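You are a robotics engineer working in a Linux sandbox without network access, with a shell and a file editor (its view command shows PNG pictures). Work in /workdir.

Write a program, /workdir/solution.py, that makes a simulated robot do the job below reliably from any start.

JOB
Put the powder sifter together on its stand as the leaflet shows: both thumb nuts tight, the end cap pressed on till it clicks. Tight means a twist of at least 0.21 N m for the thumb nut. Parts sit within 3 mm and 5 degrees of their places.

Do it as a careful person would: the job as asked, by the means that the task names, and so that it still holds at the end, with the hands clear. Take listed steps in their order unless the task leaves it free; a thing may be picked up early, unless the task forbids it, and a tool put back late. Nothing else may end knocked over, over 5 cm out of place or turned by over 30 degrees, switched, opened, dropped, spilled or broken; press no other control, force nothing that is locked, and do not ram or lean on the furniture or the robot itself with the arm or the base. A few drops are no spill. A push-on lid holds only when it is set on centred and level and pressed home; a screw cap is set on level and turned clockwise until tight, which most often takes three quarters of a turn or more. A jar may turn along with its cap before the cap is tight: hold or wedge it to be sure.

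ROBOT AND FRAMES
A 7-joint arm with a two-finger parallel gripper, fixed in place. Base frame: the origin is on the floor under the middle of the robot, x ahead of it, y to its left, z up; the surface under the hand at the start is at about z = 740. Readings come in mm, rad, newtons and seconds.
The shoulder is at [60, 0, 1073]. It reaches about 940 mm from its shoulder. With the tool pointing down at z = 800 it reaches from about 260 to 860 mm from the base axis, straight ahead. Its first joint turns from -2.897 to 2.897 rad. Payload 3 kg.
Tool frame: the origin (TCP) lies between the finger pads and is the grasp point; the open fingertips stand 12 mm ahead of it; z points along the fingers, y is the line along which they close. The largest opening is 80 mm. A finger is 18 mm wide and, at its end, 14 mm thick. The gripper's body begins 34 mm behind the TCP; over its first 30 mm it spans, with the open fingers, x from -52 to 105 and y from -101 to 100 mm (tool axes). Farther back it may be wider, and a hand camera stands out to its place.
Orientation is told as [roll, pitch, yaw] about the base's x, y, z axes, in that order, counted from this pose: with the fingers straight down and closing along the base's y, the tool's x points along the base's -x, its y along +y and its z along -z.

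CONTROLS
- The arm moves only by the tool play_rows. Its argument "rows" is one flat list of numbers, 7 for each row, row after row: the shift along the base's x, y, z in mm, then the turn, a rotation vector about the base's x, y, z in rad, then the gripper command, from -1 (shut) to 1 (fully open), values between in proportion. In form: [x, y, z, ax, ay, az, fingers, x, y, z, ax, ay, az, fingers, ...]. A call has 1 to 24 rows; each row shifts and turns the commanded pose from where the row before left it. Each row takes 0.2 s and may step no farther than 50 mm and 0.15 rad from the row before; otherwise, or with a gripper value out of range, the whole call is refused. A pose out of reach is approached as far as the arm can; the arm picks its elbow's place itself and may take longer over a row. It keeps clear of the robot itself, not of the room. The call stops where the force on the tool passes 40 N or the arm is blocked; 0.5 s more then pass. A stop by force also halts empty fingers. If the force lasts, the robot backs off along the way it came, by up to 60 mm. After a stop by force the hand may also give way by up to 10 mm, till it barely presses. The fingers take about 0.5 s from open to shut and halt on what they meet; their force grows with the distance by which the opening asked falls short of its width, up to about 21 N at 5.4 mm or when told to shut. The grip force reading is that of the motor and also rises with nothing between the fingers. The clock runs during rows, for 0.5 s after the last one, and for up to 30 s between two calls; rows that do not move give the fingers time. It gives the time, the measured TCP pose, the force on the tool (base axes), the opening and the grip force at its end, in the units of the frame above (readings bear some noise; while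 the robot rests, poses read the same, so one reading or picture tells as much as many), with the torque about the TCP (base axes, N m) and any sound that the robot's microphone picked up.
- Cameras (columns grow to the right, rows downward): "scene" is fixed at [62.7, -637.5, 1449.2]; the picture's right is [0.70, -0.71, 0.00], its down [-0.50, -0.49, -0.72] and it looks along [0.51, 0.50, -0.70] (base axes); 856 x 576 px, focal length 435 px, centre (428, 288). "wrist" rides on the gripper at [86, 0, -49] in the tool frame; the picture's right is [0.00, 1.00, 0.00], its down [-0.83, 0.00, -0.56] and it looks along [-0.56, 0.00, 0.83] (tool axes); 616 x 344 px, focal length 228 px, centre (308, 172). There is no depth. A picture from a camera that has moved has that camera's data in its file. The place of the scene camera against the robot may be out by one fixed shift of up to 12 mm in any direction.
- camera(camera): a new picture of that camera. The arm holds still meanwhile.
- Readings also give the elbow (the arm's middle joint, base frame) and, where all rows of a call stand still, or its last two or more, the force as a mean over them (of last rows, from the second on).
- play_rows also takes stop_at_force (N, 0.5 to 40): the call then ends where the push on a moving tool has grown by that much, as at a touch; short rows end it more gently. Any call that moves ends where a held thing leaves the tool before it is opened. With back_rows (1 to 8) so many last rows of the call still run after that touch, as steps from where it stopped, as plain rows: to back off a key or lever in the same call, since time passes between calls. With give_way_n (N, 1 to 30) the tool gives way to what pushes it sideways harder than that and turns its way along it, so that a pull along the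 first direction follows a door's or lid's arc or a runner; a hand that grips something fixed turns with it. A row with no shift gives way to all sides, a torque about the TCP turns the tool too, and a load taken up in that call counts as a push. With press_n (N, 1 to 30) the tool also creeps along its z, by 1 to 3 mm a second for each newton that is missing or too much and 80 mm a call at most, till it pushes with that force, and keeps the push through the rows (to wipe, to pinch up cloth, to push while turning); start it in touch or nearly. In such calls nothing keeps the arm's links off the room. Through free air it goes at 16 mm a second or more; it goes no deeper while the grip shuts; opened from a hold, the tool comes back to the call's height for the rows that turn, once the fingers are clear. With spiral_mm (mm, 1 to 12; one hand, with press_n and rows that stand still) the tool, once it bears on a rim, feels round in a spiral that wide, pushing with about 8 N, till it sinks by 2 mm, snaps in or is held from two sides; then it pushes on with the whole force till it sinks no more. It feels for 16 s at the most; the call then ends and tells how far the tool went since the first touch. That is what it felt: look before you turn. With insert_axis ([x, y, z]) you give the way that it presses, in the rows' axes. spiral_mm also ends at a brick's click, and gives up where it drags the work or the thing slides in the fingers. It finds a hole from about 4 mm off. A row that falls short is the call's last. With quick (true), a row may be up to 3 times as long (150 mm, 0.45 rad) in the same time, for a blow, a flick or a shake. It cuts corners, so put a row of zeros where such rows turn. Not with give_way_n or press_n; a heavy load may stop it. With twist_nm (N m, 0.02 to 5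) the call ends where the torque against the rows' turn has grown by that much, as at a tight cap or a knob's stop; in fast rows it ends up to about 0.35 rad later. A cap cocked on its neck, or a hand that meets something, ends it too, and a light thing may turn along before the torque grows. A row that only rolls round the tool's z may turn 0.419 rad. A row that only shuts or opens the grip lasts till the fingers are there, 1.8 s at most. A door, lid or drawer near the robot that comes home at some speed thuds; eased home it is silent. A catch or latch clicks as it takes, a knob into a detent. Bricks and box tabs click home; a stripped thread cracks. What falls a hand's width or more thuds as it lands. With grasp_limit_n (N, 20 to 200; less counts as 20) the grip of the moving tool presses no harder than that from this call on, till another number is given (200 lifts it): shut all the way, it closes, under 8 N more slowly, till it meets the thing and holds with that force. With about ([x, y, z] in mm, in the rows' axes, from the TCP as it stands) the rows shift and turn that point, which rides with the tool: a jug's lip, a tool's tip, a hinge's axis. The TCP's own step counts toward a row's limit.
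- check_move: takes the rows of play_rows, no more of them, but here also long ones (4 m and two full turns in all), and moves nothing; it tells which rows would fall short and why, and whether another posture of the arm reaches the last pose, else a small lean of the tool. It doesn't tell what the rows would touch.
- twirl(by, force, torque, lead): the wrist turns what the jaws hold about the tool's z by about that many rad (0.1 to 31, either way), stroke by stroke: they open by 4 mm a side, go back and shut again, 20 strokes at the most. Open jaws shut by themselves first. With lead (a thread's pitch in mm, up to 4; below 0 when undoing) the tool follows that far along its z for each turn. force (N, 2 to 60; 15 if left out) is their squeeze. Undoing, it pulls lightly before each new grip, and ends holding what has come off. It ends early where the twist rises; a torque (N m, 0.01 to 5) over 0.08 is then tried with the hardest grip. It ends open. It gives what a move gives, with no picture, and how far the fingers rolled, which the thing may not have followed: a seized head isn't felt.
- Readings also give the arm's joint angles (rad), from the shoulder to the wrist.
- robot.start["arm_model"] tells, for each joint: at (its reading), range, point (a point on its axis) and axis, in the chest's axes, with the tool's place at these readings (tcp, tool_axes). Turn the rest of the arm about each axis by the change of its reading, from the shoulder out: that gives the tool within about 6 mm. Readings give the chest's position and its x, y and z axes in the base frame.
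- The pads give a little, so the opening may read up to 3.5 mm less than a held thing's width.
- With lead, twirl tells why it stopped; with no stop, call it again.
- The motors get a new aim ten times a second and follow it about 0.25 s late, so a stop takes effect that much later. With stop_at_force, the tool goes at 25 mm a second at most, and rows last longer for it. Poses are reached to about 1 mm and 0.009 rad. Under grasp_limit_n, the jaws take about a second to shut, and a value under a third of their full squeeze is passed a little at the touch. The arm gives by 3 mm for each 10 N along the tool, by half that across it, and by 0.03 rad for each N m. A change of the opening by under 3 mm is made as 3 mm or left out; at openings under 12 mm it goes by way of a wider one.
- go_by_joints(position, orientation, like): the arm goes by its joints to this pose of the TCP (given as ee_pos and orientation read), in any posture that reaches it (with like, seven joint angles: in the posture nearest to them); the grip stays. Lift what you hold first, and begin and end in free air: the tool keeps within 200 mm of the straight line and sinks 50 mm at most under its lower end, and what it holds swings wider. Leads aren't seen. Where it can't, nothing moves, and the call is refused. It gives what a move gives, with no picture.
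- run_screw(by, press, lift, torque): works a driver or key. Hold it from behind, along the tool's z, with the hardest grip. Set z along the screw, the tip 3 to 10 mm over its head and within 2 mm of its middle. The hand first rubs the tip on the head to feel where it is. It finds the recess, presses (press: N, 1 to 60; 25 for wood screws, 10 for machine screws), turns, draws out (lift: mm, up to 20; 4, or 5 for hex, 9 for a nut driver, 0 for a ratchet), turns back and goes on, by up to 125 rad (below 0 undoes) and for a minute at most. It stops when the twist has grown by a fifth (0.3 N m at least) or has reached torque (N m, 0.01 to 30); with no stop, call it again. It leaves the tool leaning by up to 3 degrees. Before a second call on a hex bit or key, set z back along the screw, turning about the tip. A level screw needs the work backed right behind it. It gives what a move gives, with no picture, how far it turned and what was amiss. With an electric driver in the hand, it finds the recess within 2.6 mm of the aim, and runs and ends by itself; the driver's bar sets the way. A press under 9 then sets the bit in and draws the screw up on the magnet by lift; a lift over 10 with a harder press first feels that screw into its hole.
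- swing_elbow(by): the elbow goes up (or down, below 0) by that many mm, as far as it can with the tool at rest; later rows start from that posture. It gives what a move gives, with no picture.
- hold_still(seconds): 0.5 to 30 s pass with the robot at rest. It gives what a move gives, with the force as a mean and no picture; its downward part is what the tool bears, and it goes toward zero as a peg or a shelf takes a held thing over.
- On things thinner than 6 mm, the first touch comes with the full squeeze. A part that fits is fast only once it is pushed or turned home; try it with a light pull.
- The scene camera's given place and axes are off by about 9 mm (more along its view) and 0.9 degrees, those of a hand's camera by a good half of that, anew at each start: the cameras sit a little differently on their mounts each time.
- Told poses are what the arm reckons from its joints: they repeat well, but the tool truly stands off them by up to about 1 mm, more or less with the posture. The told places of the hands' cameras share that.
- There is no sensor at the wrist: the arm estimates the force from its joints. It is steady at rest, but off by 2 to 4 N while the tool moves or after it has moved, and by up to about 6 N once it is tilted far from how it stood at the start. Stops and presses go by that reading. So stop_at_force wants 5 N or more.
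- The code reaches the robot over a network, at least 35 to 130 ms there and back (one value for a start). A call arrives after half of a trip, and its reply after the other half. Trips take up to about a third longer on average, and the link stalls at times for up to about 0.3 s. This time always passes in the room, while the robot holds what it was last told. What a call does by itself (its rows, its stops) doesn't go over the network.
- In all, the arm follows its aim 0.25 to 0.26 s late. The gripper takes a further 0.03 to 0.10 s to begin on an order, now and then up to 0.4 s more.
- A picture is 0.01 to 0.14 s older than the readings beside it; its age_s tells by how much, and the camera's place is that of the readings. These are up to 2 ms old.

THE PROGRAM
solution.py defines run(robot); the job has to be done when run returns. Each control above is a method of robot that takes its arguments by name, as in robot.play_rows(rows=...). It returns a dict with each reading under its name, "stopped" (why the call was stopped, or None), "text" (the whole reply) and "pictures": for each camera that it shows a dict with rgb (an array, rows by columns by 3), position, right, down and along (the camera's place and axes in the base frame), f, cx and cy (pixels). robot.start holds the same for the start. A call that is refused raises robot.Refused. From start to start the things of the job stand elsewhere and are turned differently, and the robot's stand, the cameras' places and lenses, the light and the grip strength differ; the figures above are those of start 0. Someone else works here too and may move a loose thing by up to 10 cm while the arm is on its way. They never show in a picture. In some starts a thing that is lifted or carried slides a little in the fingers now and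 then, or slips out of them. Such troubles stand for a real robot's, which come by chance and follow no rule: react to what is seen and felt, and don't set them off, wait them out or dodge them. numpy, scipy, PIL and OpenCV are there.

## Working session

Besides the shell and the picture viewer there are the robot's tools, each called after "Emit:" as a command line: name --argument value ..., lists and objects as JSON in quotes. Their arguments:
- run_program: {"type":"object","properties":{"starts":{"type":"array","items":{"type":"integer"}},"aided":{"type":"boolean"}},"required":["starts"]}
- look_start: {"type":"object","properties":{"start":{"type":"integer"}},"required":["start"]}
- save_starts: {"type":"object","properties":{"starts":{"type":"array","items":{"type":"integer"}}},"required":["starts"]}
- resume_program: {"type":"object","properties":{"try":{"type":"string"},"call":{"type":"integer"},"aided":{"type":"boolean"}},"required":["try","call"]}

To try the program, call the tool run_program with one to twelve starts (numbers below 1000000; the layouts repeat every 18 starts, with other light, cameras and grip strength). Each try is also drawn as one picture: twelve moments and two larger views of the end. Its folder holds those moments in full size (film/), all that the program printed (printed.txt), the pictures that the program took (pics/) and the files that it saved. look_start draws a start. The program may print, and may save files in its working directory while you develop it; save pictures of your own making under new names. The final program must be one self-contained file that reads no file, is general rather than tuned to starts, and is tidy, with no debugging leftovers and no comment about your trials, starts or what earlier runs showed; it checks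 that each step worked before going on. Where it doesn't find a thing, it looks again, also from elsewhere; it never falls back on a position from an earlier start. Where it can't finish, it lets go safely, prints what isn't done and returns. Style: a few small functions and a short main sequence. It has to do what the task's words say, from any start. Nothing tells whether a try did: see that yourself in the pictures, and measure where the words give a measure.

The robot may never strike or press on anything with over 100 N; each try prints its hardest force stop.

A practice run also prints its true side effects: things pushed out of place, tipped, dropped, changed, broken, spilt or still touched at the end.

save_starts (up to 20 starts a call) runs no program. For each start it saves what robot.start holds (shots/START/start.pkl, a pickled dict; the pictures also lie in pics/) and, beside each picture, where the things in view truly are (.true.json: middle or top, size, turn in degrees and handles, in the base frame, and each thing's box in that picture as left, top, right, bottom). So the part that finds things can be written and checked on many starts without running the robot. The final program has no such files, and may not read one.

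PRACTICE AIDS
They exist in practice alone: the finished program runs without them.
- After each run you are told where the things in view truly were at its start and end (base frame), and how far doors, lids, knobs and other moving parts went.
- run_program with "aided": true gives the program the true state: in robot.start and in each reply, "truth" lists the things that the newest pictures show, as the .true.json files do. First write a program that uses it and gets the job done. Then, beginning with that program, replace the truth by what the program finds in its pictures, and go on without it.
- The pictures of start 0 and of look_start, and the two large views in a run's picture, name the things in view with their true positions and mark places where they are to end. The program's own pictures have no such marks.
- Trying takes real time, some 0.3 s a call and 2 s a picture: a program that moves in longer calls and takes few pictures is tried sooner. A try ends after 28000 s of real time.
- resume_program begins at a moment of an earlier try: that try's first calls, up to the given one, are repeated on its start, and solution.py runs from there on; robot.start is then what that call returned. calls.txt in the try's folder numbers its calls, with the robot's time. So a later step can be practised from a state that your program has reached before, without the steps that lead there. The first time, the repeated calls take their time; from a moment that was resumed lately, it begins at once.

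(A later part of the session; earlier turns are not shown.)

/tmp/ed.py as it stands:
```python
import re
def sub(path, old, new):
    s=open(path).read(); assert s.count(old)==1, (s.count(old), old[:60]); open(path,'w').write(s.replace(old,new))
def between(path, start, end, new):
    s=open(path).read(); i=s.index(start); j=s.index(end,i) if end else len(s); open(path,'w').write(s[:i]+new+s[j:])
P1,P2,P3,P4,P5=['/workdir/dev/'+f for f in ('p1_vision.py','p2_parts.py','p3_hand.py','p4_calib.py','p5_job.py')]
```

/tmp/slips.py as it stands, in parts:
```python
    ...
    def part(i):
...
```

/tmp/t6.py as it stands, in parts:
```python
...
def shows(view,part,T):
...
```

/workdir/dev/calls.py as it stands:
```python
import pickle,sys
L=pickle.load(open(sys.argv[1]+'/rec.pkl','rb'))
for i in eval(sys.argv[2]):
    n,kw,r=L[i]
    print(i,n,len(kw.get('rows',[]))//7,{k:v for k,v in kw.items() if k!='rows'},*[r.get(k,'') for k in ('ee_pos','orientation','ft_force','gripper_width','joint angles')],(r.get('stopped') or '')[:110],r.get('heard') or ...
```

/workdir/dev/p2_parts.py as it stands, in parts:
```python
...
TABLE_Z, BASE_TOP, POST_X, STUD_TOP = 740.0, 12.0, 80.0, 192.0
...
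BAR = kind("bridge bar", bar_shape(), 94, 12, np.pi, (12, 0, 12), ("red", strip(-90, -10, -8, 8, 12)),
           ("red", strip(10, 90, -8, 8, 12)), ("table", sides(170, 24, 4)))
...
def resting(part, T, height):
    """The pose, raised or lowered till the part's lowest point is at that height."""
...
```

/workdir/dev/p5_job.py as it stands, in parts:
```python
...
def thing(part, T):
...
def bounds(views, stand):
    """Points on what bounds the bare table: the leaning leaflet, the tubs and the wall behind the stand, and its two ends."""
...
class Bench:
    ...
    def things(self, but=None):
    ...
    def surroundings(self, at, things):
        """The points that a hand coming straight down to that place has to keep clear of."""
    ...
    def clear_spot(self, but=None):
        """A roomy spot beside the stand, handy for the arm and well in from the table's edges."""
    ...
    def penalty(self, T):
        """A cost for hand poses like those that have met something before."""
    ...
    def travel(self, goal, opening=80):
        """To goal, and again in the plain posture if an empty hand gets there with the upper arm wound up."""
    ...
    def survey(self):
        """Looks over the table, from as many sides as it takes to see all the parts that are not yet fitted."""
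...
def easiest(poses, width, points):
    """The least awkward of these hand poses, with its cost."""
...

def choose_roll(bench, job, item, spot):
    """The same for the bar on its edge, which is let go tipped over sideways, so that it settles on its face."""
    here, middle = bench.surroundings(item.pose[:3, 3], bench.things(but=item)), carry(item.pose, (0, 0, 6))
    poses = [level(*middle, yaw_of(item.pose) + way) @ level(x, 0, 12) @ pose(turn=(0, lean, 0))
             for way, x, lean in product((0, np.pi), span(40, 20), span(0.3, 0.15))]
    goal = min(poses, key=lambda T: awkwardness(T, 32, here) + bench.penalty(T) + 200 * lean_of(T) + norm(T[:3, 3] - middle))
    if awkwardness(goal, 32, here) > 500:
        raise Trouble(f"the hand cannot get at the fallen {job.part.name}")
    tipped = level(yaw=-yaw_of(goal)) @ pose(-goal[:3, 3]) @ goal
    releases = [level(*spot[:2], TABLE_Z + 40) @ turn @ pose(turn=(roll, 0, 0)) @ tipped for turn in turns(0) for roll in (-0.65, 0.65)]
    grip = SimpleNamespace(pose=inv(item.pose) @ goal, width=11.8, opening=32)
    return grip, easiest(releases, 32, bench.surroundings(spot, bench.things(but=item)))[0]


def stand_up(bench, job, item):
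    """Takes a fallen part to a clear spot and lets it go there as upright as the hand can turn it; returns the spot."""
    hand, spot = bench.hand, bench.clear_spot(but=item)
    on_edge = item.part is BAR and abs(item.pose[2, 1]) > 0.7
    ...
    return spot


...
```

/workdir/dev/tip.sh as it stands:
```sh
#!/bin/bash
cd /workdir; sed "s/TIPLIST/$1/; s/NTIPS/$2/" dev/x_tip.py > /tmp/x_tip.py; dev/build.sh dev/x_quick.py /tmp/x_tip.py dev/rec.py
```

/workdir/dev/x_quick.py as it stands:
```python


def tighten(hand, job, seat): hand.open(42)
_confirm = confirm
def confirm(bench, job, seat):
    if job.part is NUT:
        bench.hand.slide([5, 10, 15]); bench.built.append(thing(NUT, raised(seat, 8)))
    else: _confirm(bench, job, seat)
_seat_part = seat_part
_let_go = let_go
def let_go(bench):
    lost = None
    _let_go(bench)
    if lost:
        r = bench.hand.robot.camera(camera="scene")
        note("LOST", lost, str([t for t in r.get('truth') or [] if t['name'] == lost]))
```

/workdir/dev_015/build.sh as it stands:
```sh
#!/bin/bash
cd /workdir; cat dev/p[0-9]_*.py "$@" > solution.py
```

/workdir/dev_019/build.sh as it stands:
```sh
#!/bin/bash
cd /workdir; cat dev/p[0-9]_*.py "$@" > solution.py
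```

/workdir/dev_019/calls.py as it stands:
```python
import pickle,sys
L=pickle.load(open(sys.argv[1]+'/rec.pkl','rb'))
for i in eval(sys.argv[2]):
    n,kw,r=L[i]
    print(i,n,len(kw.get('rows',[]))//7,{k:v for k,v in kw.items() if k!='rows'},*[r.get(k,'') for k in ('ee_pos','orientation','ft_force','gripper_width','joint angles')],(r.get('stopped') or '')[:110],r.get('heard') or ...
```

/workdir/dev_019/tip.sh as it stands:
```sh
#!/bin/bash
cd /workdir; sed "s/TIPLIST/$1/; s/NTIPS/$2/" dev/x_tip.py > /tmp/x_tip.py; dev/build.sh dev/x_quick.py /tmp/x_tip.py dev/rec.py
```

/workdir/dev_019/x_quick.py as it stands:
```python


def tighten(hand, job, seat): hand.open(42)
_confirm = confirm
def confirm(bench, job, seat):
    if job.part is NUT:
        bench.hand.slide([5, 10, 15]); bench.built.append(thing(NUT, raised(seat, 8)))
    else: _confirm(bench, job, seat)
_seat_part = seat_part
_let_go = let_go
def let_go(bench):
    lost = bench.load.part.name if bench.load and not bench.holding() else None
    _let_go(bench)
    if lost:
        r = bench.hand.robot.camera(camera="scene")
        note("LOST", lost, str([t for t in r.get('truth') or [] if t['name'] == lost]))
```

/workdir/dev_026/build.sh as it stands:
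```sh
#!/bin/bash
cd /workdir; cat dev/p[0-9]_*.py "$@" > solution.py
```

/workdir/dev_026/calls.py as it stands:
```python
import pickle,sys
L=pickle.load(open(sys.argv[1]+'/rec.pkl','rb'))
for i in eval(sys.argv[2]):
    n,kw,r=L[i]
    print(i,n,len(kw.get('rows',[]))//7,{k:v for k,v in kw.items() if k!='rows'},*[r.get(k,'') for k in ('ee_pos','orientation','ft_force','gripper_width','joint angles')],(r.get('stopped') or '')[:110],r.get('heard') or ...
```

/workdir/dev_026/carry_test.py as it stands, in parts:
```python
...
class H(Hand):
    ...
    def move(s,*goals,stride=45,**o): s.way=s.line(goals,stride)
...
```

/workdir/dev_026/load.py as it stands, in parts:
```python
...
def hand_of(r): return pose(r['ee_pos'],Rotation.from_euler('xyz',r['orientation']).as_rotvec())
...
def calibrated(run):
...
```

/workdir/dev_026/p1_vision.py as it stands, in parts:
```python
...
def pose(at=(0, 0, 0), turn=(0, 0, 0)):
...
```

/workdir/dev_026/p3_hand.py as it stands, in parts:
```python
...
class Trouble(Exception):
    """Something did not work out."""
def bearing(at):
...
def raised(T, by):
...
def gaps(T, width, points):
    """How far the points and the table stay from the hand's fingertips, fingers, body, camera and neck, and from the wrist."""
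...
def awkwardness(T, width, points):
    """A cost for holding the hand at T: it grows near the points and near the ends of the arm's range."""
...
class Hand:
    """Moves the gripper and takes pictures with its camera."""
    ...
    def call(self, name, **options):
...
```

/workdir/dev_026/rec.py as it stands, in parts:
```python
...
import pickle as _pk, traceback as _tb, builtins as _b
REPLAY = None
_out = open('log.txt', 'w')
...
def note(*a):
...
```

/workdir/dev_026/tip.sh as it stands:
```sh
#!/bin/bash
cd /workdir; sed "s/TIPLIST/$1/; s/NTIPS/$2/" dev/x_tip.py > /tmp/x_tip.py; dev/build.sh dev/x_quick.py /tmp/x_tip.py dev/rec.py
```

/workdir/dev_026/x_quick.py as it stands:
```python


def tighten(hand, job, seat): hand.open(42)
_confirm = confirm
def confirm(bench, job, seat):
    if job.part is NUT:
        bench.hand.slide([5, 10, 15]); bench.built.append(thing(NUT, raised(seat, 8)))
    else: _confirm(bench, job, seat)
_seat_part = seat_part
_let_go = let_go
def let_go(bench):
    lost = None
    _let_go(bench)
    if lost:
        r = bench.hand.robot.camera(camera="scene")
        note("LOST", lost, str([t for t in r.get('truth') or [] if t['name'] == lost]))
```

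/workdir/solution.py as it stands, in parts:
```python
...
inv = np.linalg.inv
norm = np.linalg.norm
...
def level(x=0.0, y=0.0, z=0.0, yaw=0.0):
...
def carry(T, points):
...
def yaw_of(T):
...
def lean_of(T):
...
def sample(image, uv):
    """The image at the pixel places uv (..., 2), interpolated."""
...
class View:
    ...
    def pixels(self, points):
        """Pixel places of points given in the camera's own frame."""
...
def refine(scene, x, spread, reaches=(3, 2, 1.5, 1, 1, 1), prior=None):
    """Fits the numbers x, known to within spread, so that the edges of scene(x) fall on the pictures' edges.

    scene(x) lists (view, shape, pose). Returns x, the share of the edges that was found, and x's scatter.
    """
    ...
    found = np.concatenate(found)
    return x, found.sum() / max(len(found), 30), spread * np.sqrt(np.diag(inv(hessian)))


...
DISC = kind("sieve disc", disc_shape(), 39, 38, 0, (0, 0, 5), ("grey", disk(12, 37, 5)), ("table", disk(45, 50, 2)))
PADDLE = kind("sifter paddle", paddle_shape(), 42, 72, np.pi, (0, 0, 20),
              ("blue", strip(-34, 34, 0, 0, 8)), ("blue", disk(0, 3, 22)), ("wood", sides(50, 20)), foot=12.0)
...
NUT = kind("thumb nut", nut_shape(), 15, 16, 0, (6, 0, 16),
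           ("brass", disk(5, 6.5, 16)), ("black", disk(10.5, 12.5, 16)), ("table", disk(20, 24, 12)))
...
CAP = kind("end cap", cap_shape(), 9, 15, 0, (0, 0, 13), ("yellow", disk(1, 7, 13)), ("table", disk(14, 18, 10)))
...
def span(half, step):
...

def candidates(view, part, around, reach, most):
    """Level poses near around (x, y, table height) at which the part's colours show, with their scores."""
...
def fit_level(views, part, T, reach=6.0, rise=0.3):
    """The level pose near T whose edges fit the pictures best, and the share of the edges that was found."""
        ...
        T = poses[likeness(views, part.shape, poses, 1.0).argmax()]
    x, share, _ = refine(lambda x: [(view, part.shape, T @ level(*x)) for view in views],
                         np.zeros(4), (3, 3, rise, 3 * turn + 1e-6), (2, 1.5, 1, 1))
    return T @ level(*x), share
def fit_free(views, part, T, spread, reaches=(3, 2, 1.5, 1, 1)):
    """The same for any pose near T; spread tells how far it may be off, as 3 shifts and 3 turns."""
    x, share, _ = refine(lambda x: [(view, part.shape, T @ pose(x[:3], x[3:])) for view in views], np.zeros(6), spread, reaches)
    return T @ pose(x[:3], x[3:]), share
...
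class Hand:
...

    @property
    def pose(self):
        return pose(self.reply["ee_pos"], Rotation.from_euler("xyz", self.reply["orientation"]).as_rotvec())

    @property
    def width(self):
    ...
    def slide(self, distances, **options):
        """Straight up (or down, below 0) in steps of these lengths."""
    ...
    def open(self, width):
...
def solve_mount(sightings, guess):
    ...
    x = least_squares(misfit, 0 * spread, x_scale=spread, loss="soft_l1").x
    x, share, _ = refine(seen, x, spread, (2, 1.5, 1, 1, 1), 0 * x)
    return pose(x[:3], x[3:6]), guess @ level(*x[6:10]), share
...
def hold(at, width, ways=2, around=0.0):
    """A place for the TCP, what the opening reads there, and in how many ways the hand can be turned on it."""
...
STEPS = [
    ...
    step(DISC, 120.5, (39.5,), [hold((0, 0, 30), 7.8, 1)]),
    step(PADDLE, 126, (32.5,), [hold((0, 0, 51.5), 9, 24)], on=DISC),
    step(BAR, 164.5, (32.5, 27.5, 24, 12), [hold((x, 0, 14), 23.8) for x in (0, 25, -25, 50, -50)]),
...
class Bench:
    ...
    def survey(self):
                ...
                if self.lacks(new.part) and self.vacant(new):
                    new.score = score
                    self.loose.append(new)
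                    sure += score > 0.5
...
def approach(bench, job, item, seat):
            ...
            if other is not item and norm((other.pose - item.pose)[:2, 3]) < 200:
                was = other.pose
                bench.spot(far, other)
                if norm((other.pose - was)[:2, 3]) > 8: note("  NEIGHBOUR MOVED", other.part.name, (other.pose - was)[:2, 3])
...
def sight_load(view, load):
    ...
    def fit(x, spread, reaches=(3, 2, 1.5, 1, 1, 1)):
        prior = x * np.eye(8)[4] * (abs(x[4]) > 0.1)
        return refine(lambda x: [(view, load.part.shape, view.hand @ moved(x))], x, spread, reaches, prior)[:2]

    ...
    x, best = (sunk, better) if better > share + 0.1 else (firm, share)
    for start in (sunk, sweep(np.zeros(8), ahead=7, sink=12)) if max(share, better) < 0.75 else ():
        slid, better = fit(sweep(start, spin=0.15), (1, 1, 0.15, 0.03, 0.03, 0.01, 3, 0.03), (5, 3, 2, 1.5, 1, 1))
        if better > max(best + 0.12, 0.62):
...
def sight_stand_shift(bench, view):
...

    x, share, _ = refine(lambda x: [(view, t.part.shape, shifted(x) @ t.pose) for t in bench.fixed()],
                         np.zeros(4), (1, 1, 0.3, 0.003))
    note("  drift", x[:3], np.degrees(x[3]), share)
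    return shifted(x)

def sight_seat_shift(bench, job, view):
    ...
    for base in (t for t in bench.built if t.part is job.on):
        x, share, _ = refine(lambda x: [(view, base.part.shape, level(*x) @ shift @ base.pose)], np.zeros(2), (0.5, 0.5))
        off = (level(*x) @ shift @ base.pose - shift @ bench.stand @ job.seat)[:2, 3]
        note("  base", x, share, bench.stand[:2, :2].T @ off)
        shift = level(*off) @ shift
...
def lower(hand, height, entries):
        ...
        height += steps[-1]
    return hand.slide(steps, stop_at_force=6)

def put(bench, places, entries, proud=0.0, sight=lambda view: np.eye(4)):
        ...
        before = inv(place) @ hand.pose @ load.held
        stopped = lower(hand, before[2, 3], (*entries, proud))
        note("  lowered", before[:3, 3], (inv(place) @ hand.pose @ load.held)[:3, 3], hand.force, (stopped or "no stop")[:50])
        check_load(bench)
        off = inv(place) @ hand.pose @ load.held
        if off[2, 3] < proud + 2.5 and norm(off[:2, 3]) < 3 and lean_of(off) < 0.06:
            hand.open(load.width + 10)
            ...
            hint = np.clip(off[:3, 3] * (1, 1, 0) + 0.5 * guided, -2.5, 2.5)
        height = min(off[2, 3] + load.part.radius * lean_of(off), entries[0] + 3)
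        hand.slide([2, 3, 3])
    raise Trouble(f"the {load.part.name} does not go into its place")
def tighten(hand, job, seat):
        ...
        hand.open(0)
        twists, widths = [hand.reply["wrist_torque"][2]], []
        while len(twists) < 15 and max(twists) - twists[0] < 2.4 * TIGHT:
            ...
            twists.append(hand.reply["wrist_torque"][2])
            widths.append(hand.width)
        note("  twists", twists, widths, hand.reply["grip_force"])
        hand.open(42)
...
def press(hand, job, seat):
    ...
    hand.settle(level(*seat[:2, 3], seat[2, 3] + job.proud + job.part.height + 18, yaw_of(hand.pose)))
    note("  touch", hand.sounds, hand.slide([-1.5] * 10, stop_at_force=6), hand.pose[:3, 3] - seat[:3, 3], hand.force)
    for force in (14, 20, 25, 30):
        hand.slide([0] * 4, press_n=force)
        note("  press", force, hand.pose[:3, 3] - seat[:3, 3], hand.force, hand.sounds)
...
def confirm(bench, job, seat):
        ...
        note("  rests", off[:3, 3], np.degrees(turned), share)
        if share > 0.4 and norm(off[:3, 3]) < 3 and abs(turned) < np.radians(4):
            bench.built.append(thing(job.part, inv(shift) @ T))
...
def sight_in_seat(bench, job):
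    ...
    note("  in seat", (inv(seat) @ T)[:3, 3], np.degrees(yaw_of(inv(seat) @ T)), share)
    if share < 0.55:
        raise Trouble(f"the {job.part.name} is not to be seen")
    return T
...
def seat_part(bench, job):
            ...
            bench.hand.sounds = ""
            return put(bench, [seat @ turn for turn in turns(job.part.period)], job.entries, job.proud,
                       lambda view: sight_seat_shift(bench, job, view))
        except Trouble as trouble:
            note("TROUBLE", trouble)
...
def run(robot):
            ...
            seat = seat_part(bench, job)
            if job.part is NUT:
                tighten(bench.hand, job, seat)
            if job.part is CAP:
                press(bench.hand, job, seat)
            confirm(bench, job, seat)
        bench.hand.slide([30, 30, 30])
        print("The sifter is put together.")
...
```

View /tmp/a.png

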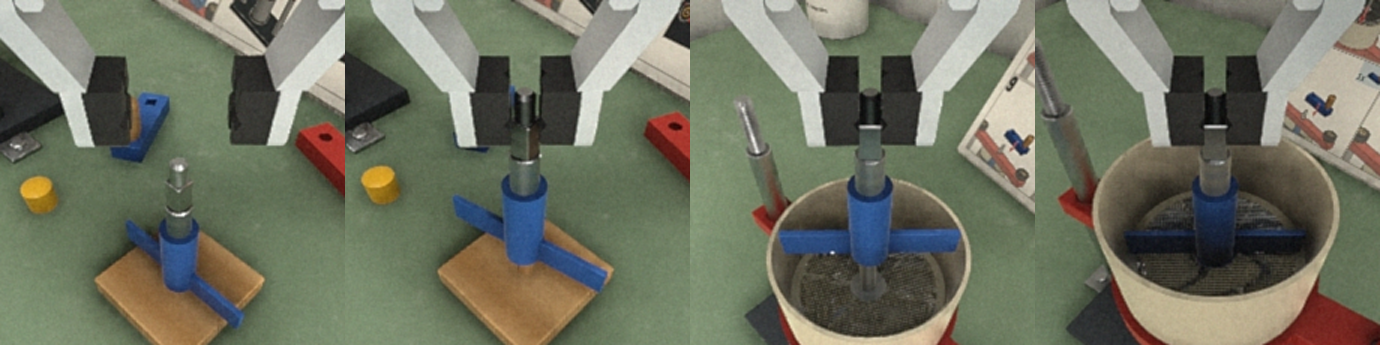

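```bash
cd /workdir; cat > /tmp/e.py <<'E'
exec(open('/tmp/ed.py').read())
sub(P5,"[hold((0, 0, 51.5), 9, 24)], on=DISC)","[hold((0, 0, 51.5), 9, ways) for ways in (4, 24)], on=DISC)")
sub(P5,"prior = x * np.eye(8)[4] * (abs(x[4]) > 0.1)","prior = x * (0, 0, 0, 0, 1, 0, 0, 1) * (np.abs(x) > 0.1)")
sub(P5,'''    for start in (sunk, sweep(np.zeros(8), ahead=7, sink=12)) if max(share, better) < 0.75 else ():
''','''    starts = []
    if max(share, better) < 0.75:
        spins = span(0.6, 0.3) if load.part is PADDLE else [0]
        starts = [sunk + spin * np.eye(8)[7] for spin in sorted(spins, key=abs)] + [sweep(np.zeros(8), ahead=7, sink=12)]
    for start in starts:
''')
sub(P5,"        if off[2, 3] < proud + 2.5 and norm","        if -4 < off[2, 3] < proud + 2.5 and norm")
sub(P5,'''        height = min(off[2, 3] + load.part.radius * lean_of(off), entries[0] + 3)
''','''        height = min(off[2, 3] + load.part.radius * lean_of(off) if off[2, 3] > 0 else np.inf, entries[0] + 3)
''')
sub(P2,'''def candidates(''','''def shows(view, part, T):
    """Whether one of the part's own colours is seen where it should be."""
    return any(sample(view.colour(colour), view.pixels(carry(inv(view.camera) @ T, points))).mean() > 0.1
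               for colour, points in part.patches if colour != "table")


def candidates(''')
sub(P5,"        if share > 0.4 and norm(off[:3, 3]) < 3 and","        if share > 0.4 and shows(view, job.part, T) and norm(off[:3, 3]) < 3 and")
sub(P5,"    if share < 0.55:\n        raise","    if share < 0.55 or not any(shows(view, job.part, T) for view in views):\n        raise")
sub(P5,'''            return put(bench, [seat @ turn for turn in turns(job.part.period)], job.entries, job.proud,
                       lambda view: sight_seat_shift(bench, job, view))
''','''            place = put(bench, [seat @ turn for turn in turns(job.part.period)], job.entries, job.proud,
                        lambda view: sight_seat_shift(bench, job, view))
            if not job.proud:
                confirm(bench, job, place)
            return place
''')
sub(P5,'''            if job.part is NUT:
                tighten(bench.hand, job, seat)
            if job.part is CAP:
                press(bench.hand, job, seat)
            confirm(bench, job, seat)
''','''            if job.proud:
                (tighten if job.part is NUT else press)(bench.hand, job, seat)
                confirm(bench, job, seat)
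''')
E
python3 /tmp/e.py; dev/tip.sh "'cap'.split()" 0; sed -i "s/^REPLAY = None/REPLAY = ('028_start140', 132)/" solution.py; cat > /tmp/t8.py <<'E'
exec(open('/workdir/dev/load.py').read())
L,D,stand=calibrated('runs/028_start140')
v=D[123]; T=fit_level([v],PADDLE,level(442.8,371.6,752,np.radians(-46)),reach=2)[0]
held=inv(hand_of(L[128][2]))@T
load=SimpleNamespace(part=PADDLE,taken=held,held=held)
for c in (130,133,137):
    t=time.time(); sight_load(D[c],load); print(np.degrees(yaw_of(D[c].hand@load.held)),time.time()-t)
E
python3 /tmp/t8.py
```

```text
  held [0.5 -0.0 -0.0 -19.9] [0.4 0.5 0.3 11.0] 0.36 0.89 SLID
-34.80831220889598 0.7520623207092285
  held [0.3 -0.1 -0.0 -0.4] [-0.2 0.5 -0.0 34.0] 0.58 0.93 SLID
1.0095497526769142 0.7249288558959961
  held [-0.0 -0.0 0.0 0.0] [0.0 0.0 -0.4 -0.0] 0.87 0.87 
-11.233697794979374 0.3694024085998535
```

```bash
cd /workdir; cat > /tmp/h.py <<'E'

STEPS[4].holds = STEPS[4].holds[1:]
Bench.holding = lambda self: self.load is not None and self.hand.width > self.load.width - 2
E
dev/build.sh dev/x_quick.py /tmp/h.py dev/rec.py; sed -i "s/^REPLAY = None/REPLAY = ('027_start140', 134)/" solution.py
```

```text
(no output)
```

Emit:
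resume_program --try "027_start140" --call 134 --aided true

```text
start 140: the program ran to its end; ended at 520 s after 157 calls; force stops 0; side effects: none; picture: runs/029_start140/film.png
truly, at the start (base frame, mm): catch cup middle [257.0, 689.0, 770.0], turned 75.0 degrees; hopper cradle middle [44.0, 720.0, 746.0], turned 47.0 degrees; sifter hopper middle [63.0, 557.0, 776.0], turned -175.0 degrees; sieve disc middle [419.0, 255.0, 759.0], turned -43.0 degrees; sifter paddle middle [442.0, 371.0, 788.0], turned -46.0 degrees; bridge bar middle [571.0, 403.0, 746.0], turned 111.0 degrees; sifter crank middle [419.0, 503.0, 759.0], turned -108.0 degrees; thumb nut middle [237.0, 450.0, 748.0], turned -49.0 degrees; thumb nut middle [176.0, 492.0, 748.0], turned 47.0 degrees; end cap middle [359.0, 436.0, 748.0], turned 9.0 degrees; peg block middle [442.0, 371.0, 754.0], turned -46.0 degrees
truly, at the end (base frame, mm): catch cup middle [254.0, 566.0, 782.0], turned 90.0 degrees; hopper cradle middle [254.0, 566.0, 851.0], turned 135.0 degrees; sifter hopper middle [254.0, 566.0, 864.0], turned -174.0 degrees; sieve disc middle [255.0, 566.0, 880.0], turned -13.0 degrees; bridge bar middle [255.0, 566.0, 911.0], turned 135.0 degrees; sifter crank middle [270.0, 551.0, 937.0], turned -45.0 degrees; thumb nut middle [198.0, 622.0, 932.0], turned 6.0 degrees; thumb nut middle [311.0, 509.0, 932.0], turned 122.0 degrees; end cap middle [255.0, 566.0, 938.0], turned 39.0 degrees; leaflet middle [558.0, 705.0, 873.0], turned -57.0 degrees
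```

```bash
cd /workdir; sed -n '/ sifter paddle$/,$p' runs/029_start140/log.txt | grep -v "drift\|lifts\|base \|elbow\|true-est" | cut -c1-150 | head -40; tail -2 runs/029_start140/log.txt
```

```text
118 sifter paddle
118   grip 0.29 [-0.0 -0.0 51.5] gaps [59.7 73.7 87.3 81.0 85.1 70.9] twist 0.76 lean 0.00 stretch 449.67
123   approach [0.4 -0.2 -0.2] [442.8 371.6 752.0] 0.89
130   held [0.5 -0.1 -0.0 -19.9] [0.4 0.5 0.3 11.0] 0.35 0.89 SLID
130   seating 0.40 [27.7 43.8 42.2 58.1 105.4 99.0] 0.14
132   EMPTY 6.00 [255.3 566.2 967.1] None
132 TROUBLE the sifter paddle is not in the fingers
155 survey 9 bar[573. 403.]0.98 crank[426. 523.]0.88 cap[361. 436.]0.80 nut[239. 450.]0.72 nut[178. 493.]0.55
155   strays sifter paddle
159   in seat [0.5 0.3 -0.5] 13.08 0.78
159   grip 0.09 [-0.0 0.0 51.5] gaps [10.6 25.1 43.2 26.2 86.6 99.0] twist 0.56 lean 0.00 stretch 513.13
163   approach [-0.1 -0.2 0.2] [255.7 565.4 866.0] 0.75
170   held [0.2 -0.1 0.2 0.0] [-0.1 0.0 -0.1 -0.0] 0.84 0.84 
170   seating 0.08 [9.6 26.0 33.3 38.0 85.7 99.0] 0.34
172   held [0.3 -0.1 0.1 0.0] [-0.2 -0.0 -0.3 -0.0] 0.85 0.85 
175   lowered [-0.1 -0.1 37.1] [-0.3 -0.2 -0.1] [-1.0 -0.5 3.7] stopped in row 23: the force on the tool changed b
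176   held [0.4 -0.0 0.1 0.0] [-0.2 -0.1 -0.0 -0.0] 0.71 0.71 
179   rests [0.1 0.3 -0.5] 0.12 0.87
179 bridge bar
179   grip 4.98 [0.0 0.0 14.0] gaps [10.3 24.3 33.9 50.3 45.7 99.0] twist 1.28 lean 0.00 stretch 575.17
184   approach [-0.1 -0.5 -0.1] [572.4 402.8 740.2] 1.00
191   held [0.4 -0.3 -0.1 -0.0] [0.0 0.1 0.1 0.0] 0.96 0.96 
191   seating 6.56 [8.7 12.9 14.4 14.4 80.4 99.0] 1.12
193   held [0.4 -0.2 -0.1 -0.0] [0.0 0.1 0.1 0.0] 0.93 0.93 
196   lowered [-0.2 -0.3 36.7] [-0.3 -0.5 0.6] [-1.4 0.6 3.5] stopped in row 5: the force on the tool changed by
197   held [0.2 -0.3 -0.1 -0.0] [-0.0 0.0 0.1 0.0] 0.92 0.92 
200   rests [0.1 0.0 0.4] -0.41 0.93
200 thumb nut
200   grip 19.54 [0.0 0.0 17.0] gaps [12.2 13.8 36.3 21.1 23.4 99.0] twist 0.11 lean 7.00 stretch 391.35
205   approach [0.5 -0.6 -0.3] [237.9 450.4 740.0] 0.62
212   held [0.0 -0.3 0.0 0.0] [-0.0 -0.0 0.0 0.0] 0.56 0.56 
212   seating 0.76 [7.4 18.6 35.5 20.1 92.3 99.0] 1.00
214   held [-0.0 -0.3 -0.0 -0.0] [-0.0 -0.0 0.0 -0.0] 0.60 0.60 
216   lowered [-0.1 -0.3 18.5] [-0.2 0.1 7.9] [-1.0 0.4 1.6] stopped in row 12: the force on the tool changed b
217   held [-0.3 -0.2 -0.1 -0.0] [-0.0 -0.0 0.0 0.0] 0.62 0.62 
220 thumb nut
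220   grip 29.76 [0.0 0.0 17.0] gaps [12.4 26.1 40.3 13.3 26.1 85.7] twist -0.55 lean 7.00 stretch 413.74
225   approach [-0.1 0.6 -0.5] [177.0 491.9 740.1] 0.64
232   held [0.0 -0.2 0.0 0.0] [-0.0 -0.0 0.0 0.0] 0.66 0.66 
232   seating 0.90 [6.6 18.4 35.1 35.1 101.1 99.0] 0.98
290   rests [0.7 0.7 -0.3] 0.00 0.96
The sifter is put together.
```

```bash
cd /workdir; cat > dev/x_resume.py <<'E'


# ---- dev harness: begins in the middle of an earlier try, with NBUILT parts fitted
import re as _re, pickle as _pickle
def _resumed(self, hand):
    self.hand, self.loose, self.built, self.idle, self.barred, self.load = hand, [], [], [], [], None
    line = [l for l in open(f'/workdir/runs/{RUN}/log.txt') if ' mount ' in l][-1]
    g = [np.array(x.split(), float) for x in _re.findall(r'\[(.*?)\]', line)]
    hand.mount = hand.mount @ pose(g[0], g[1] * 1e-3)
    self.stand = level(*g[2], np.radians(float(line.split(']')[-1].split()[0])))
    self.built = [thing(job.part, self.stand @ job.seat) for job in STEPS[:NBUILT]]
    self.backdrop = bounds(self.survey(), self.stand)
    self.loose = [t for t in self.loose if t.part is not STEPS[NBUILT].part]
Bench.__init__ = _resumed
_hand_init = Hand.__init__
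def _hand(self, robot):
    first = _pickle.load(open(f'/workdir/runs/{RUN}/rec.pkl', 'rb'))[0][2]
    _hand_init(self, SimpleNamespace(start=first)); self.robot = robot; self.call("hold_still", seconds=0.5)
Hand.__init__ = _hand
_seat_part_all = seat_part
def seat_part(bench, job):
    if any(job is j for j in STEPS[:NBUILT]): raise StopIteration
    return _seat_part_all(bench, job)
def run(robot):
    bench = Bench(Hand(robot))
    for job in STEPS[NBUILT:NBUILT + NSTEPS]:
        note(job.part.name); seat_part(bench, job)
    print("done")
E
echo "RUN, NBUILT, NSTEPS = '026_start140', 5, 1" > /tmp/cfg2.py; dev/build.sh /tmp/cfg2.py dev/x_resume.py dev/rec.py; sed -n '430,436p' runs/026_start140/calls.txt
```

```text
430 998.6 s play_rows
431 999.9 s play_rows
432 1001.5 s play_rows
433 1006.1 s play_rows
434 1006.2 s camera
435 1009.8 s play_rows
436 1009.9 s camera
```

Emit:
resume_program --try "026_start140" --call 434 --aided true

```text
start 140: the program ran to its end; ended at 1461 s after 171 calls; force stops 0; side effects: none; picture: runs/030_start140/film.png
truly, at the start (base frame, mm): catch cup middle [257.0, 689.0, 770.0], turned 75.0 degrees; hopper cradle middle [44.0, 720.0, 746.0], turned 47.0 degrees; sifter hopper middle [63.0, 557.0, 776.0], turned -175.0 degrees; sieve disc middle [419.0, 255.0, 759.0], turned -43.0 degrees; sifter paddle middle [442.0, 371.0, 788.0], turned -46.0 degrees; bridge bar middle [571.0, 403.0, 746.0], turned 111.0 degrees; sifter crank middle [419.0, 503.0, 759.0], turned -108.0 degrees; thumb nut middle [237.0, 450.0, 748.0], turned -49.0 degrees; thumb nut middle [176.0, 492.0, 748.0], turned 47.0 degrees; end cap middle [359.0, 436.0, 748.0], turned 9.0 degrees; peg block middle [442.0, 371.0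, 754.0], turned -46.0 degrees
truly, at the end (base frame, mm): hopper cradle middle [255.0, 566.0, 851.0], turned 135.0 degrees; sifter hopper middle [255.0, 566.0, 864.0], turned -175.0 degrees; sieve disc middle [255.0, 565.0, 880.0], turned -13.0 degrees; sifter paddle middle [399.0, 418.0, 748.0], turned -153.0 degrees; bridge bar middle [255.0, 566.0, 911.0], turned 135.0 degrees; thumb nut middle [237.0, 450.0, 748.0], turned -49.0 degrees; thumb nut middle [176.0, 492.0, 748.0], turned 47.0 degrees; leaflet middle [558.0, 705.0, 873.0], turned -57.0 degrees; peg block middle [446.0, 362.0, 754.0], turned -56.0 degrees
```

```bash
cd /workdir; cat runs/030_start140/log.txt | grep -v "drift\|lifts\|base \|elbow\|true-est" | cut -c1-150 | head -60
```

```text
 16 survey 7 crank[427. 523.]0.87 cap[357. 437.]0.84 nut[239. 450.]0.78 nut[178. 493.]0.61 bar[563. 399.]0.53
 16 bridge bar
 16 TROUBLE the bridge bar is not to be seen
 39 survey 9 crank[427. 523.]0.91 cap[355. 437.]0.83 nut[239. 450.]0.77 nut[178. 493.]0.57 bar[565. 400.]0.48
 39   strays bridge bar [563. 395.]0.43
 48   inspected bridge bar [550.5 393.4 751.6] 90.10 0.95
 48 RIGHTING bridge bar
 54   over 1.00 [-0.3 0.3 34.8] [-0.1 0.1 -0.1] [0.428 0.672 0.253 1.868 -0.288 0.639 -1.014]
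 58   held [0.0 -0.4 -0.0 -1.6] [0.0 -0.1 -0.0 0.0] 0.79 0.99 SUNK
 58   taken 11.70
 62   release 11.70 [0.2 -0.1 0.2] None
 73   inspected bridge bar [501.7 378.2 751.8] 89.79 0.90
 73 RIGHTING bridge bar
 76   over 1.00 [-0.0 -0.2 35.1] [-0.0 0.1 -0.3] [0.621 0.55 0.073 2.07 -0.089 0.534 -0.527]
 80   held [-0.0 -0.5 -0.0 -1.4] [0.0 -0.2 -0.1 0.0] 0.77 0.98 SUNK
 80   taken 11.70
 84   release 11.70 [0.1 0.4 0.5] None
 95   inspected bridge bar [504.4 377.7 751.9] 89.59 0.92
 95 RIGHTING bridge bar
100   over 1.00 [-0.1 -0.0 34.2] [0.1 -0.0 0.2] [0.707 0.553 -0.012 2.061 0.007 0.541 -0.604]
104   held [0.0 -0.5 -0.0 -1.7] [0.0 -0.2 -0.1 0.0] 0.68 0.99 SUNK
104   taken 11.70
107   release 11.70 [0.4 -0.2 0.1] None
118   inspected bridge bar [510.2 376.0 740.1] 0.69 0.95
118   grip 5.71 [0.0 -0.0 14.0] gaps [10.1 24.1 50.1 50.1 85.7 67.2] twist 0.64 lean 0.00 stretch 510.96
122   approach [0.2 -0.1 -0.2] [510.3 375.9 739.9] 1.00
124 TROUBLE the hand met something over the bridge bar
143 survey 7 bar[512. 376.]0.89 crank[427. 523.]0.89 cap[356. 437.]0.82 nut[239. 450.]0.72 nut[178. 493.]0.58
143   strays bridge bar [512. 378.]0.32 [582. 537.]0.04 [652. 598.]0.00 [575. 670.]0.00
151   inspected bridge bar [510.3 375.8 740.0] 0.28 0.98
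151   grip 13.72 [25.0 -0.0 14.0] gaps [10.0 24.0 30.8 50.0 81.1 56.7] twist 0.62 lean 0.00 stretch 530.64
155   approach [0.3 0.0 -0.0] [510.6 375.8 740.0] 1.00
162   held [0.2 -0.3 -0.1 -0.0] [0.0 -0.0 -0.1 -0.0] 1.00 1.00 
162   seating 9.56 [6.0 17.3 14.1 14.0 80.0 99.0] 1.09
164   held [-0.1 -0.3 -0.0 -2.3] [0.0 -2.0 -0.0 -0.0] 0.29 0.61 SUNK
167   lowered [-0.2 -0.2 36.5] [-0.7 0.1 0.2] [-0.3 -1.2 7.0] no stop
168   held [0.3 -0.1 0.0 1.0] [0.0 -0.2 0.1 0.0] 0.87 0.98 SUNK
171   rests [0.0 0.0 0.5] 0.11 0.98
done
```

```bash
cd /workdir; python3 dev/calls.py runs/030_start140 "range(116,127)" | cut -c1-260; grep -c "met something" runs/02[0-9]*/log.txt | grep -v ":0"
```

```text
116 camera 0 {'camera': 'wrist'}       
117 play_rows 18 {} [471.2, 408.0, 909.7] [-0.002, 0.005, -0.623] [0.3, -0.1, 1.0] 79.8 [0.939, 0.314, -0.161, 2.103, 0.082, 0.731, 1.347]  
118 camera 0 {'camera': 'wrist'}       
119 play_rows 17 {} [510.0, 376.8, 840.3] [0.004, 0.0, 1.341] [0.2, 2.7, 0.6] 43.7 [0.595, 0.466, 0.099, 2.079, -0.077, 0.6, -0.592]  
120 camera 0 {'camera': 'wrist'}       
121 play_rows 3 {} [510.4, 375.3, 773.3] [-0.007, -0.004, 1.341] [0.1, 0.9, 0.7] 43.7 [0.609, 0.614, 0.08, 2.058, -0.108, 0.466, -0.571]  
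122 camera 0 {'camera': 'wrist'}       
123 play_rows 1 {} [510.3, 376.2, 773.5] [0.003, 0.003, 1.34] [0.0, -0.1, 0.7] 43.7 [0.604, 0.616, 0.086, 2.047, -0.103, 0.485, -0.576]  
124 play_rows 8 {'stop_at_force': 10} [510.6, 376.9, 763.7] [0.007, 0.004, 1.341] [-0.9, -0.3, 4.6] 43.7 [0.604, 0.642, 0.086, 2.035, -0.106, 0.475, -0.574] stopped in row 8: the force on the tool changed by as much as was asked; the commanded pose now lies on
125 play_rows 3 {} [510.1, 375.9, 763.8] [0.005, 0.003, 1.34] [0.0, -0.2, 1.3] 53.8 [0.602, 0.639, 0.086, 2.04, -0.106, 0.471, -0.574]  
126 play_rows 3 {} [510.6, 375.9, 823.4] [0.005, 0.003, 1.34] [-0.5, 0.0, 2.9] 53.8 [0.583, 0.504, 0.108, 2.072, -0.093, 0.574, -0.585]  
runs/022_start100/log.txt:7
```

```bash
cd /workdir; cat > /tmp/e.py <<'E'
exec(open('/tmp/ed.py').read())
between(P5,'def choose_roll(','def stand_up(','''def choose_roll(bench, job, item, spot):
    """The same for the bar on its edge, which is set down tipped sideways, so that it sinks onto its face."""
    here, middle = bench.surroundings(item.pose[:3, 3], bench.things(but=item)), carry(item.pose, (0, 0, 6))
    poses = [level(*middle, yaw_of(item.pose) + way) @ level(x, 0, 16) @ pose(turn=(0, lean, 0))
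             for way, x, lean in product((0, np.pi), span(40, 20), span(0.3, 0.15))]
    goal = min(poses, key=lambda T: awkwardness(T, 32, here) + bench.penalty(T) + 200 * lean_of(T) + norm(T[:3, 3] - middle))
    if awkwardness(goal, 32, here) > 500:
        raise Trouble(f"the hand cannot get at the fallen {job.part.name}")
    grip = SimpleNamespace(pose=inv(item.pose) @ goal, width=11.8, opening=32)
    on_edge = level(yaw=-yaw_of(goal)) @ pose(-middle) @ item.pose
    releases = [resting(job.part, pose(spot) @ turn @ pose(turn=(roll, 0, 0)) @ on_edge, spot[2]) @ grip.pose
                for turn in turns(0) for roll in (-0.57, 0.57)]
    release = easiest(releases, 32, bench.surroundings(spot, bench.things(but=item)))[0]
    return grip, raised(release, max(3 - gaps(release, 32, np.zeros((0, 3))).min(), 0))


''')
E
python3 /tmp/e.py; cat > /tmp/h.py <<'E'

_put = put
_n = [0]
def put(bench, places, entries, proud=0.0, sight=lambda view: np.eye(4)):
    hand, part = bench.hand, bench.load.part
    if part is not BAR or _n[0] >= 4: return _put(bench, places, entries, proud, sight)
    _n[0] += 1
    spot = bench.clear_spot()
    goal = level(*spot[:2], TABLE_Z, bearing(spot) + 0.7 + 1.57) @ pose(turn=(1.15, 0, 0))
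    goal = raised(goal, TABLE_Z + 8 - carry(goal @ bench.load.held, part.cloud)[:, 2].min())
    for _ in range(30):
        if gaps(goal, 80, bench.surroundings(spot, bench.things())).min() < 3: goal = raised(goal, 3)
    bench.travel(goal, 0)
    hand.open(bench.load.width + 8 + 6 * _n[0]); hand.call("hold_still", seconds=1.5)
    hand.move(raised(hand.pose, 60), level(*hand.pose[:2, 3], 1000, yaw_of(goal))); hand.open(0)
    raise Trouble("TIPPED on purpose")
E
echo "RUN, NBUILT, NSTEPS = '026_start140', 5, 1" > /tmp/cfg2.py; dev/build.sh /tmp/cfg2.py dev/x_resume.py dev/rec.py
```

```text
(no output)
```

Emit:
resume_program --try "026_start140" --call 434 --aided true

```text
start 140: the program ran to its end; ended at 1208 s after 89 calls; force stops 0; side effects: none; picture: runs/031_start140/film.png
truly, at the start (base frame, mm): catch cup middle [257.0, 689.0, 770.0], turned 75.0 degrees; hopper cradle middle [44.0, 720.0, 746.0], turned 47.0 degrees; sifter hopper middle [63.0, 557.0, 776.0], turned -175.0 degrees; sieve disc middle [419.0, 255.0, 759.0], turned -43.0 degrees; sifter paddle middle [442.0, 371.0, 788.0], turned -46.0 degrees; bridge bar middle [571.0, 403.0, 746.0], turned 111.0 degrees; sifter crank middle [419.0, 503.0, 759.0], turned -108.0 degrees; thumb nut middle [237.0, 450.0, 748.0], turned -49.0 degrees; thumb nut middle [176.0, 492.0, 748.0], turned 47.0 degrees; end cap middle [359.0, 436.0, 748.0], turned 9.0 degrees; peg block middle [442.0, 371.0, 754.0], turned -46.0 degrees
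truly, at the end (base frame, mm): hopper cradle middle [255.0, 566.0, 851.0], turned 135.0 degrees; sifter hopper middle [255.0, 566.0, 864.0], turned -175.0 degrees; sieve disc middle [255.0, 565.0, 880.0], turned -13.0 degrees; bridge bar middle [255.0, 566.0, 911.0], turned 135.0 degrees; thumb nut middle [237.0, 450.0, 748.0], turned -49.0 degrees; thumb nut middle [176.0, 492.0, 748.0], turned 47.0 degrees; peg block middle [445.0, 364.0, 754.0], turned -55.0 degrees; leaflet middle [558.0, 705.0, 873.0], turned -57.0 degrees
```

```bash
cd /workdir; cat runs/031_start140/log.txt | grep -v "drift\|lifts\|base \|elbow\|true-est" | cut -c1-150 | head -40
```

```text
 21 survey 9 crank[426. 522.]0.87 cap[356. 438.]0.83 nut[238. 450.]0.73 nut[178. 493.]0.60 bar[564. 397.]0.48
 21 bridge bar
 21 TROUBLE the bridge bar is not to be seen
 38 survey 7 crank[427. 523.]0.93 cap[356. 437.]0.84 nut[239. 450.]0.71 nut[177. 493.]0.58 bar[564. 395.]0.51
 38   strays bridge bar [561. 397.]0.51 [580. 539.]0.04 [575. 670.]0.00
 46   inspected bridge bar [550.2 393.7 751.8] 90.13 0.96
 46 RIGHTING bridge bar
 50   over 1.00 [0.1 -0.4 35.5] [-0.3 0.2 0.1] [0.415 0.668 0.267 1.866 -0.3 0.648 -1.011]
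 54   held [0.0 -0.4 -0.0 -1.3] [0.0 -0.1 0.2 0.0] 0.87 1.00 SUNK
 54   taken 11.40
 57   release 11.40 [0.2 0.1 7.8] stopped in row 7: the force on the tool changed by as much as was asked; the commanded pose now lies on the row's li
 68   inspected bridge bar [528.1 366.6 739.6] 0.29 0.95
 68   grip 6.63 [0.0 0.0 14.0] gaps [9.6 23.6 49.6 49.6 95.8 99.0] twist -0.07 lean 0.00 stretch 518.93
 72   approach [0.1 -0.3 0.2] [528.2 366.3 739.8] 1.00
 79   held [0.2 -0.4 0.1 0.0] [0.0 -0.0 0.0 0.0] 0.97 0.97 
 79   seating 1.94 [9.2 13.1 15.4 15.4 81.4 99.0] 1.12
 82   held [0.2 -0.4 0.1 0.0] [0.0 0.0 0.0 -0.0] 0.94 0.94 
 85   lowered [-0.1 0.2 36.7] [0.1 0.2 0.9] [-0.2 0.7 1.4] stopped in row 6: the force on the tool changed by
 86   held [0.1 -0.3 0.1 0.0] [0.0 0.0 -0.0 -0.0] 0.94 0.94 
 89   rests [-0.6 0.3 0.3] 0.18 0.93
done
```

```bash
cd /workdir; cat > /tmp/e.py <<'E'
exec(open('/tmp/ed.py').read())
sub(P5,"                was = other.pose\n","                was = other.pose  # dev\n")
sub(P5,"                    new.score = score\n","                    new.score = score  # dev\n")
sub(P5,"twists, widths = [hand.reply[\"wrist_torque\"][2]], []","twists = [hand.reply[\"wrist_torque\"][2]]")
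sub(P5,"            widths.append(hand.width)\n","")
sub(P5,'note("  twists", twists, widths,','note("  twists", twists,')
sub(P5,"        stopped = lower(hand, before","        lower(hand, before")
sub(P5,'(stopped or "no stop")[:50]','(hand.reply["stopped"] or "no stop")[:20]')
sub(P5,"    return hand.slide(steps, stop_at_force=6)","    hand.slide(steps, stop_at_force=6)")
sub(P5,'''    x, share, _ = refine(lambda x: [(view, t.part.shape, shifted(x) @ t.pose) for t in bench.fixed()],
                         np.zeros(4), (1, 1, 0.3, 0.003))
    note("  drift", x[:3], np.degrees(x[3]), share)
''','''    x, _ = refine(lambda x: [(view, t.part.shape, shifted(x) @ t.pose) for t in bench.fixed()], np.zeros(4), (1, 1, 0.3, 0.003))
    note("  drift", x[:3], np.degrees(x[3]), _)
''')
sub(P5,"        x, share, _ = refine(lambda x: [(view, base","        x, _ = refine(lambda x: [(view, base")
sub(P5,'note("  base", x, share,','note("  base", x, _,')
sub(P5,"x, spread, reaches, prior)[:2]","x, spread, reaches, prior)")
sub(P5,'''    note("  touch", hand.sounds, hand.slide([-1.5] * 10, stop_at_force=6), hand.pose[:3, 3] - seat[:3, 3], hand.force)
''','''    hand.slide([-1.5] * 10, stop_at_force=6)
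    note("  touch", hand.sounds, hand.pose[:3, 3] - seat[:3, 3], hand.force)
''')
sub(P1,"Returns x, the share of the edges that was found, and x's scatter.","Returns x and the share of the edges that was found.")
sub(P1,", spread * np.sqrt(np.diag(inv(hessian)))\n","\n")
sub(P2,"    x, share, _ = refine(lambda x: [(view, part.shape, T @ level(*x)) for view in views],\n                         np","    x, share = refine(lambda x: [(view, part.shape, T @ level(*x)) for view in views],\n                      np")
sub(P2,"    x, share, _ = refine(lambda x: [(view, part.shape, T @ pose","    x, share = refine(lambda x: [(view, part.shape, T @ pose")
sub(P4,"x, share, _ = refine(seen","x, share = refine(seen")
sub(P3,'''
    @property
    def force(self):
        return np.array(self.reply["ft_force"])
''','')
E
python3 /tmp/e.py; cat >> dev/rec.py <<'E'
Hand.force = property(lambda self: np.array(self.reply["ft_force"]))
E
cat > dev/final.py <<'E'
"""Builds the final solution.py: the parts joined, with the notes taken out; reports names that are never used."""
import ast, glob, re, sys
src = ''.join(open(f).read() for f in sorted(glob.glob('/workdir/dev/p[0-9]_*.py')))
lines = src.split('\n'); drop = {i for i, l in enumerate(lines) if l.endswith('# dev')}
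def is_note(n): return isinstance(n, ast.Expr) and isinstance(n.value, ast.Call) and getattr(n.value.func, 'id', '') == 'note'
for n in ast.walk(ast.parse(src)):
    if is_note(n) or isinstance(n, ast.If) and not n.orelse and all(map(is_note, n.body)):
        drop |= set(range(n.lineno - 1, n.end_lineno))
        for c in ast.walk(n):
            if isinstance(c, ast.Attribute) and c.attr in ('slide', 'move', 'play', 'call', 'open', 'look', 'settle'): print('ACTION IN NOTE', n.lineno)
out = '\n'.join(l for i, l in enumerate(lines) if i not in drop)
tree = ast.parse(out); assert 'note(' not in out
loads = {n.id for n in ast.walk(tree) if isinstance(n, ast.Name) and isinstance(n.ctx, ast.Load)} | {n.attr for n in ast.walk(tree) if isinstance(n, ast.Attribute)}
for n in ast.walk(tree):
    if isinstance(n, ast.FunctionDef):
        used = {c.id for c in ast.walk(n) if isinstance(c, ast.Name) and isinstance(c.ctx, ast.Load)}
        made = {c.id for c in ast.walk(n) if isinstance(c, ast.Name) and isinstance(c.ctx, ast.Store)} | {a.arg for a in n.args.args}
        if made - used - {'_', 'self'}: print('unused in', n.name, made - used - {'_', 'self'})
        if n.name not in loads and n.name not in ('run', '__init__'): print('never called', n.name)
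for n in tree.body:
    for c in ast.walk(n) if isinstance(n, (ast.Assign, ast.Import, ast.ImportFrom)) else ():
        name = c.id if isinstance(c, ast.Name) and isinstance(c.ctx, ast.Store) else (c.asname or c.name) if isinstance(c, ast.alias) else None
        if name and name not in loads: print('unused global', name)
open(sys.argv[1] if len(sys.argv) > 1 else '/workdir/solution.py', 'w').write(out)
print(len(out.split('\n')), 'lines; longest', max(map(len, out.split('\n'))))
E
python3 dev/final.py /tmp/final.py; grep -n "refine(" dev/p*.py | cut -c1-110; dev/build.sh dev/rec.py; python3 /tmp/t8.py; cat dev/sum.sh
```

```text
1544 lines; longest 143
dev/p1_vision.py:239:def refine(scene, x, spread, reaches=(3, 2, 1.5, 1, 1, 1), prior=None):
dev/p2_parts.py:178:    x, share = refine(lambda x: [(view, part.shape, T @ level(*x)) for view in views],
dev/p2_parts.py:185:    x, share = refine(lambda x: [(view, part.shape, T @ pose(x[:3], x[3:])) for view in vi
dev/p4_calib.py:41:    x, share = refine(seen, x, spread, (2, 1.5, 1, 1, 1), 0 * x)
dev/p5_job.py:309:        return refine(lambda x: [(view, load.part.shape, view.hand @ moved(x))], x, spread, 
dev/p5_job.py:375:    x, _ = refine(lambda x: [(view, t.part.shape, shifted(x) @ t.pose) for t in bench.fixed(
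dev/p5_job.py:384:        x, _ = refine(lambda x: [(view, base.part.shape, level(*x) @ shift @ base.pose)], np
  held [0.5 -0.0 -0.0 -19.9] [0.4 0.5 0.3 11.0] 0.36 0.89 SLID
-34.80831220889598 0.47974061965942383
  held [0.3 -0.1 -0.0 -0.4] [-0.2 0.5 -0.0 34.0] 0.58 0.93 SLID
1.0095497526769142 0.4564967155456543
  held [-0.0 -0.0 0.0 0.0] [0.0 0.0 -0.4 -0.0] 0.87 0.87 
-11.233697794979374 0.25566577911376953
#!/bin/bash
cd /workdir
for d in "$@"; do echo "== $d $(grep -c BLOCKED $d/log.txt) blocked; $(tail -1 $d/log.txt | cut -c1-120)"; awk '/^ *[0-9]+ (catch cup|hopper cradle|sifter hopper|sieve disc|sifter paddle|bridge bar|thumb nut|sifter crank|end cap)$/{p=$NF} /BLOCK|TROUBLE|MOVED|ROOM|DROP|EMPTY|LOST|Error|RIGHT/{print p,$0} /SLID|SUNK/{if ($(NF-1)-$(NF-2)>0.3) print p,$0}' $d/log.txt | sed 's/  */ /g' | cut -c1-${W:-170} | head -${N:-8}; done
```

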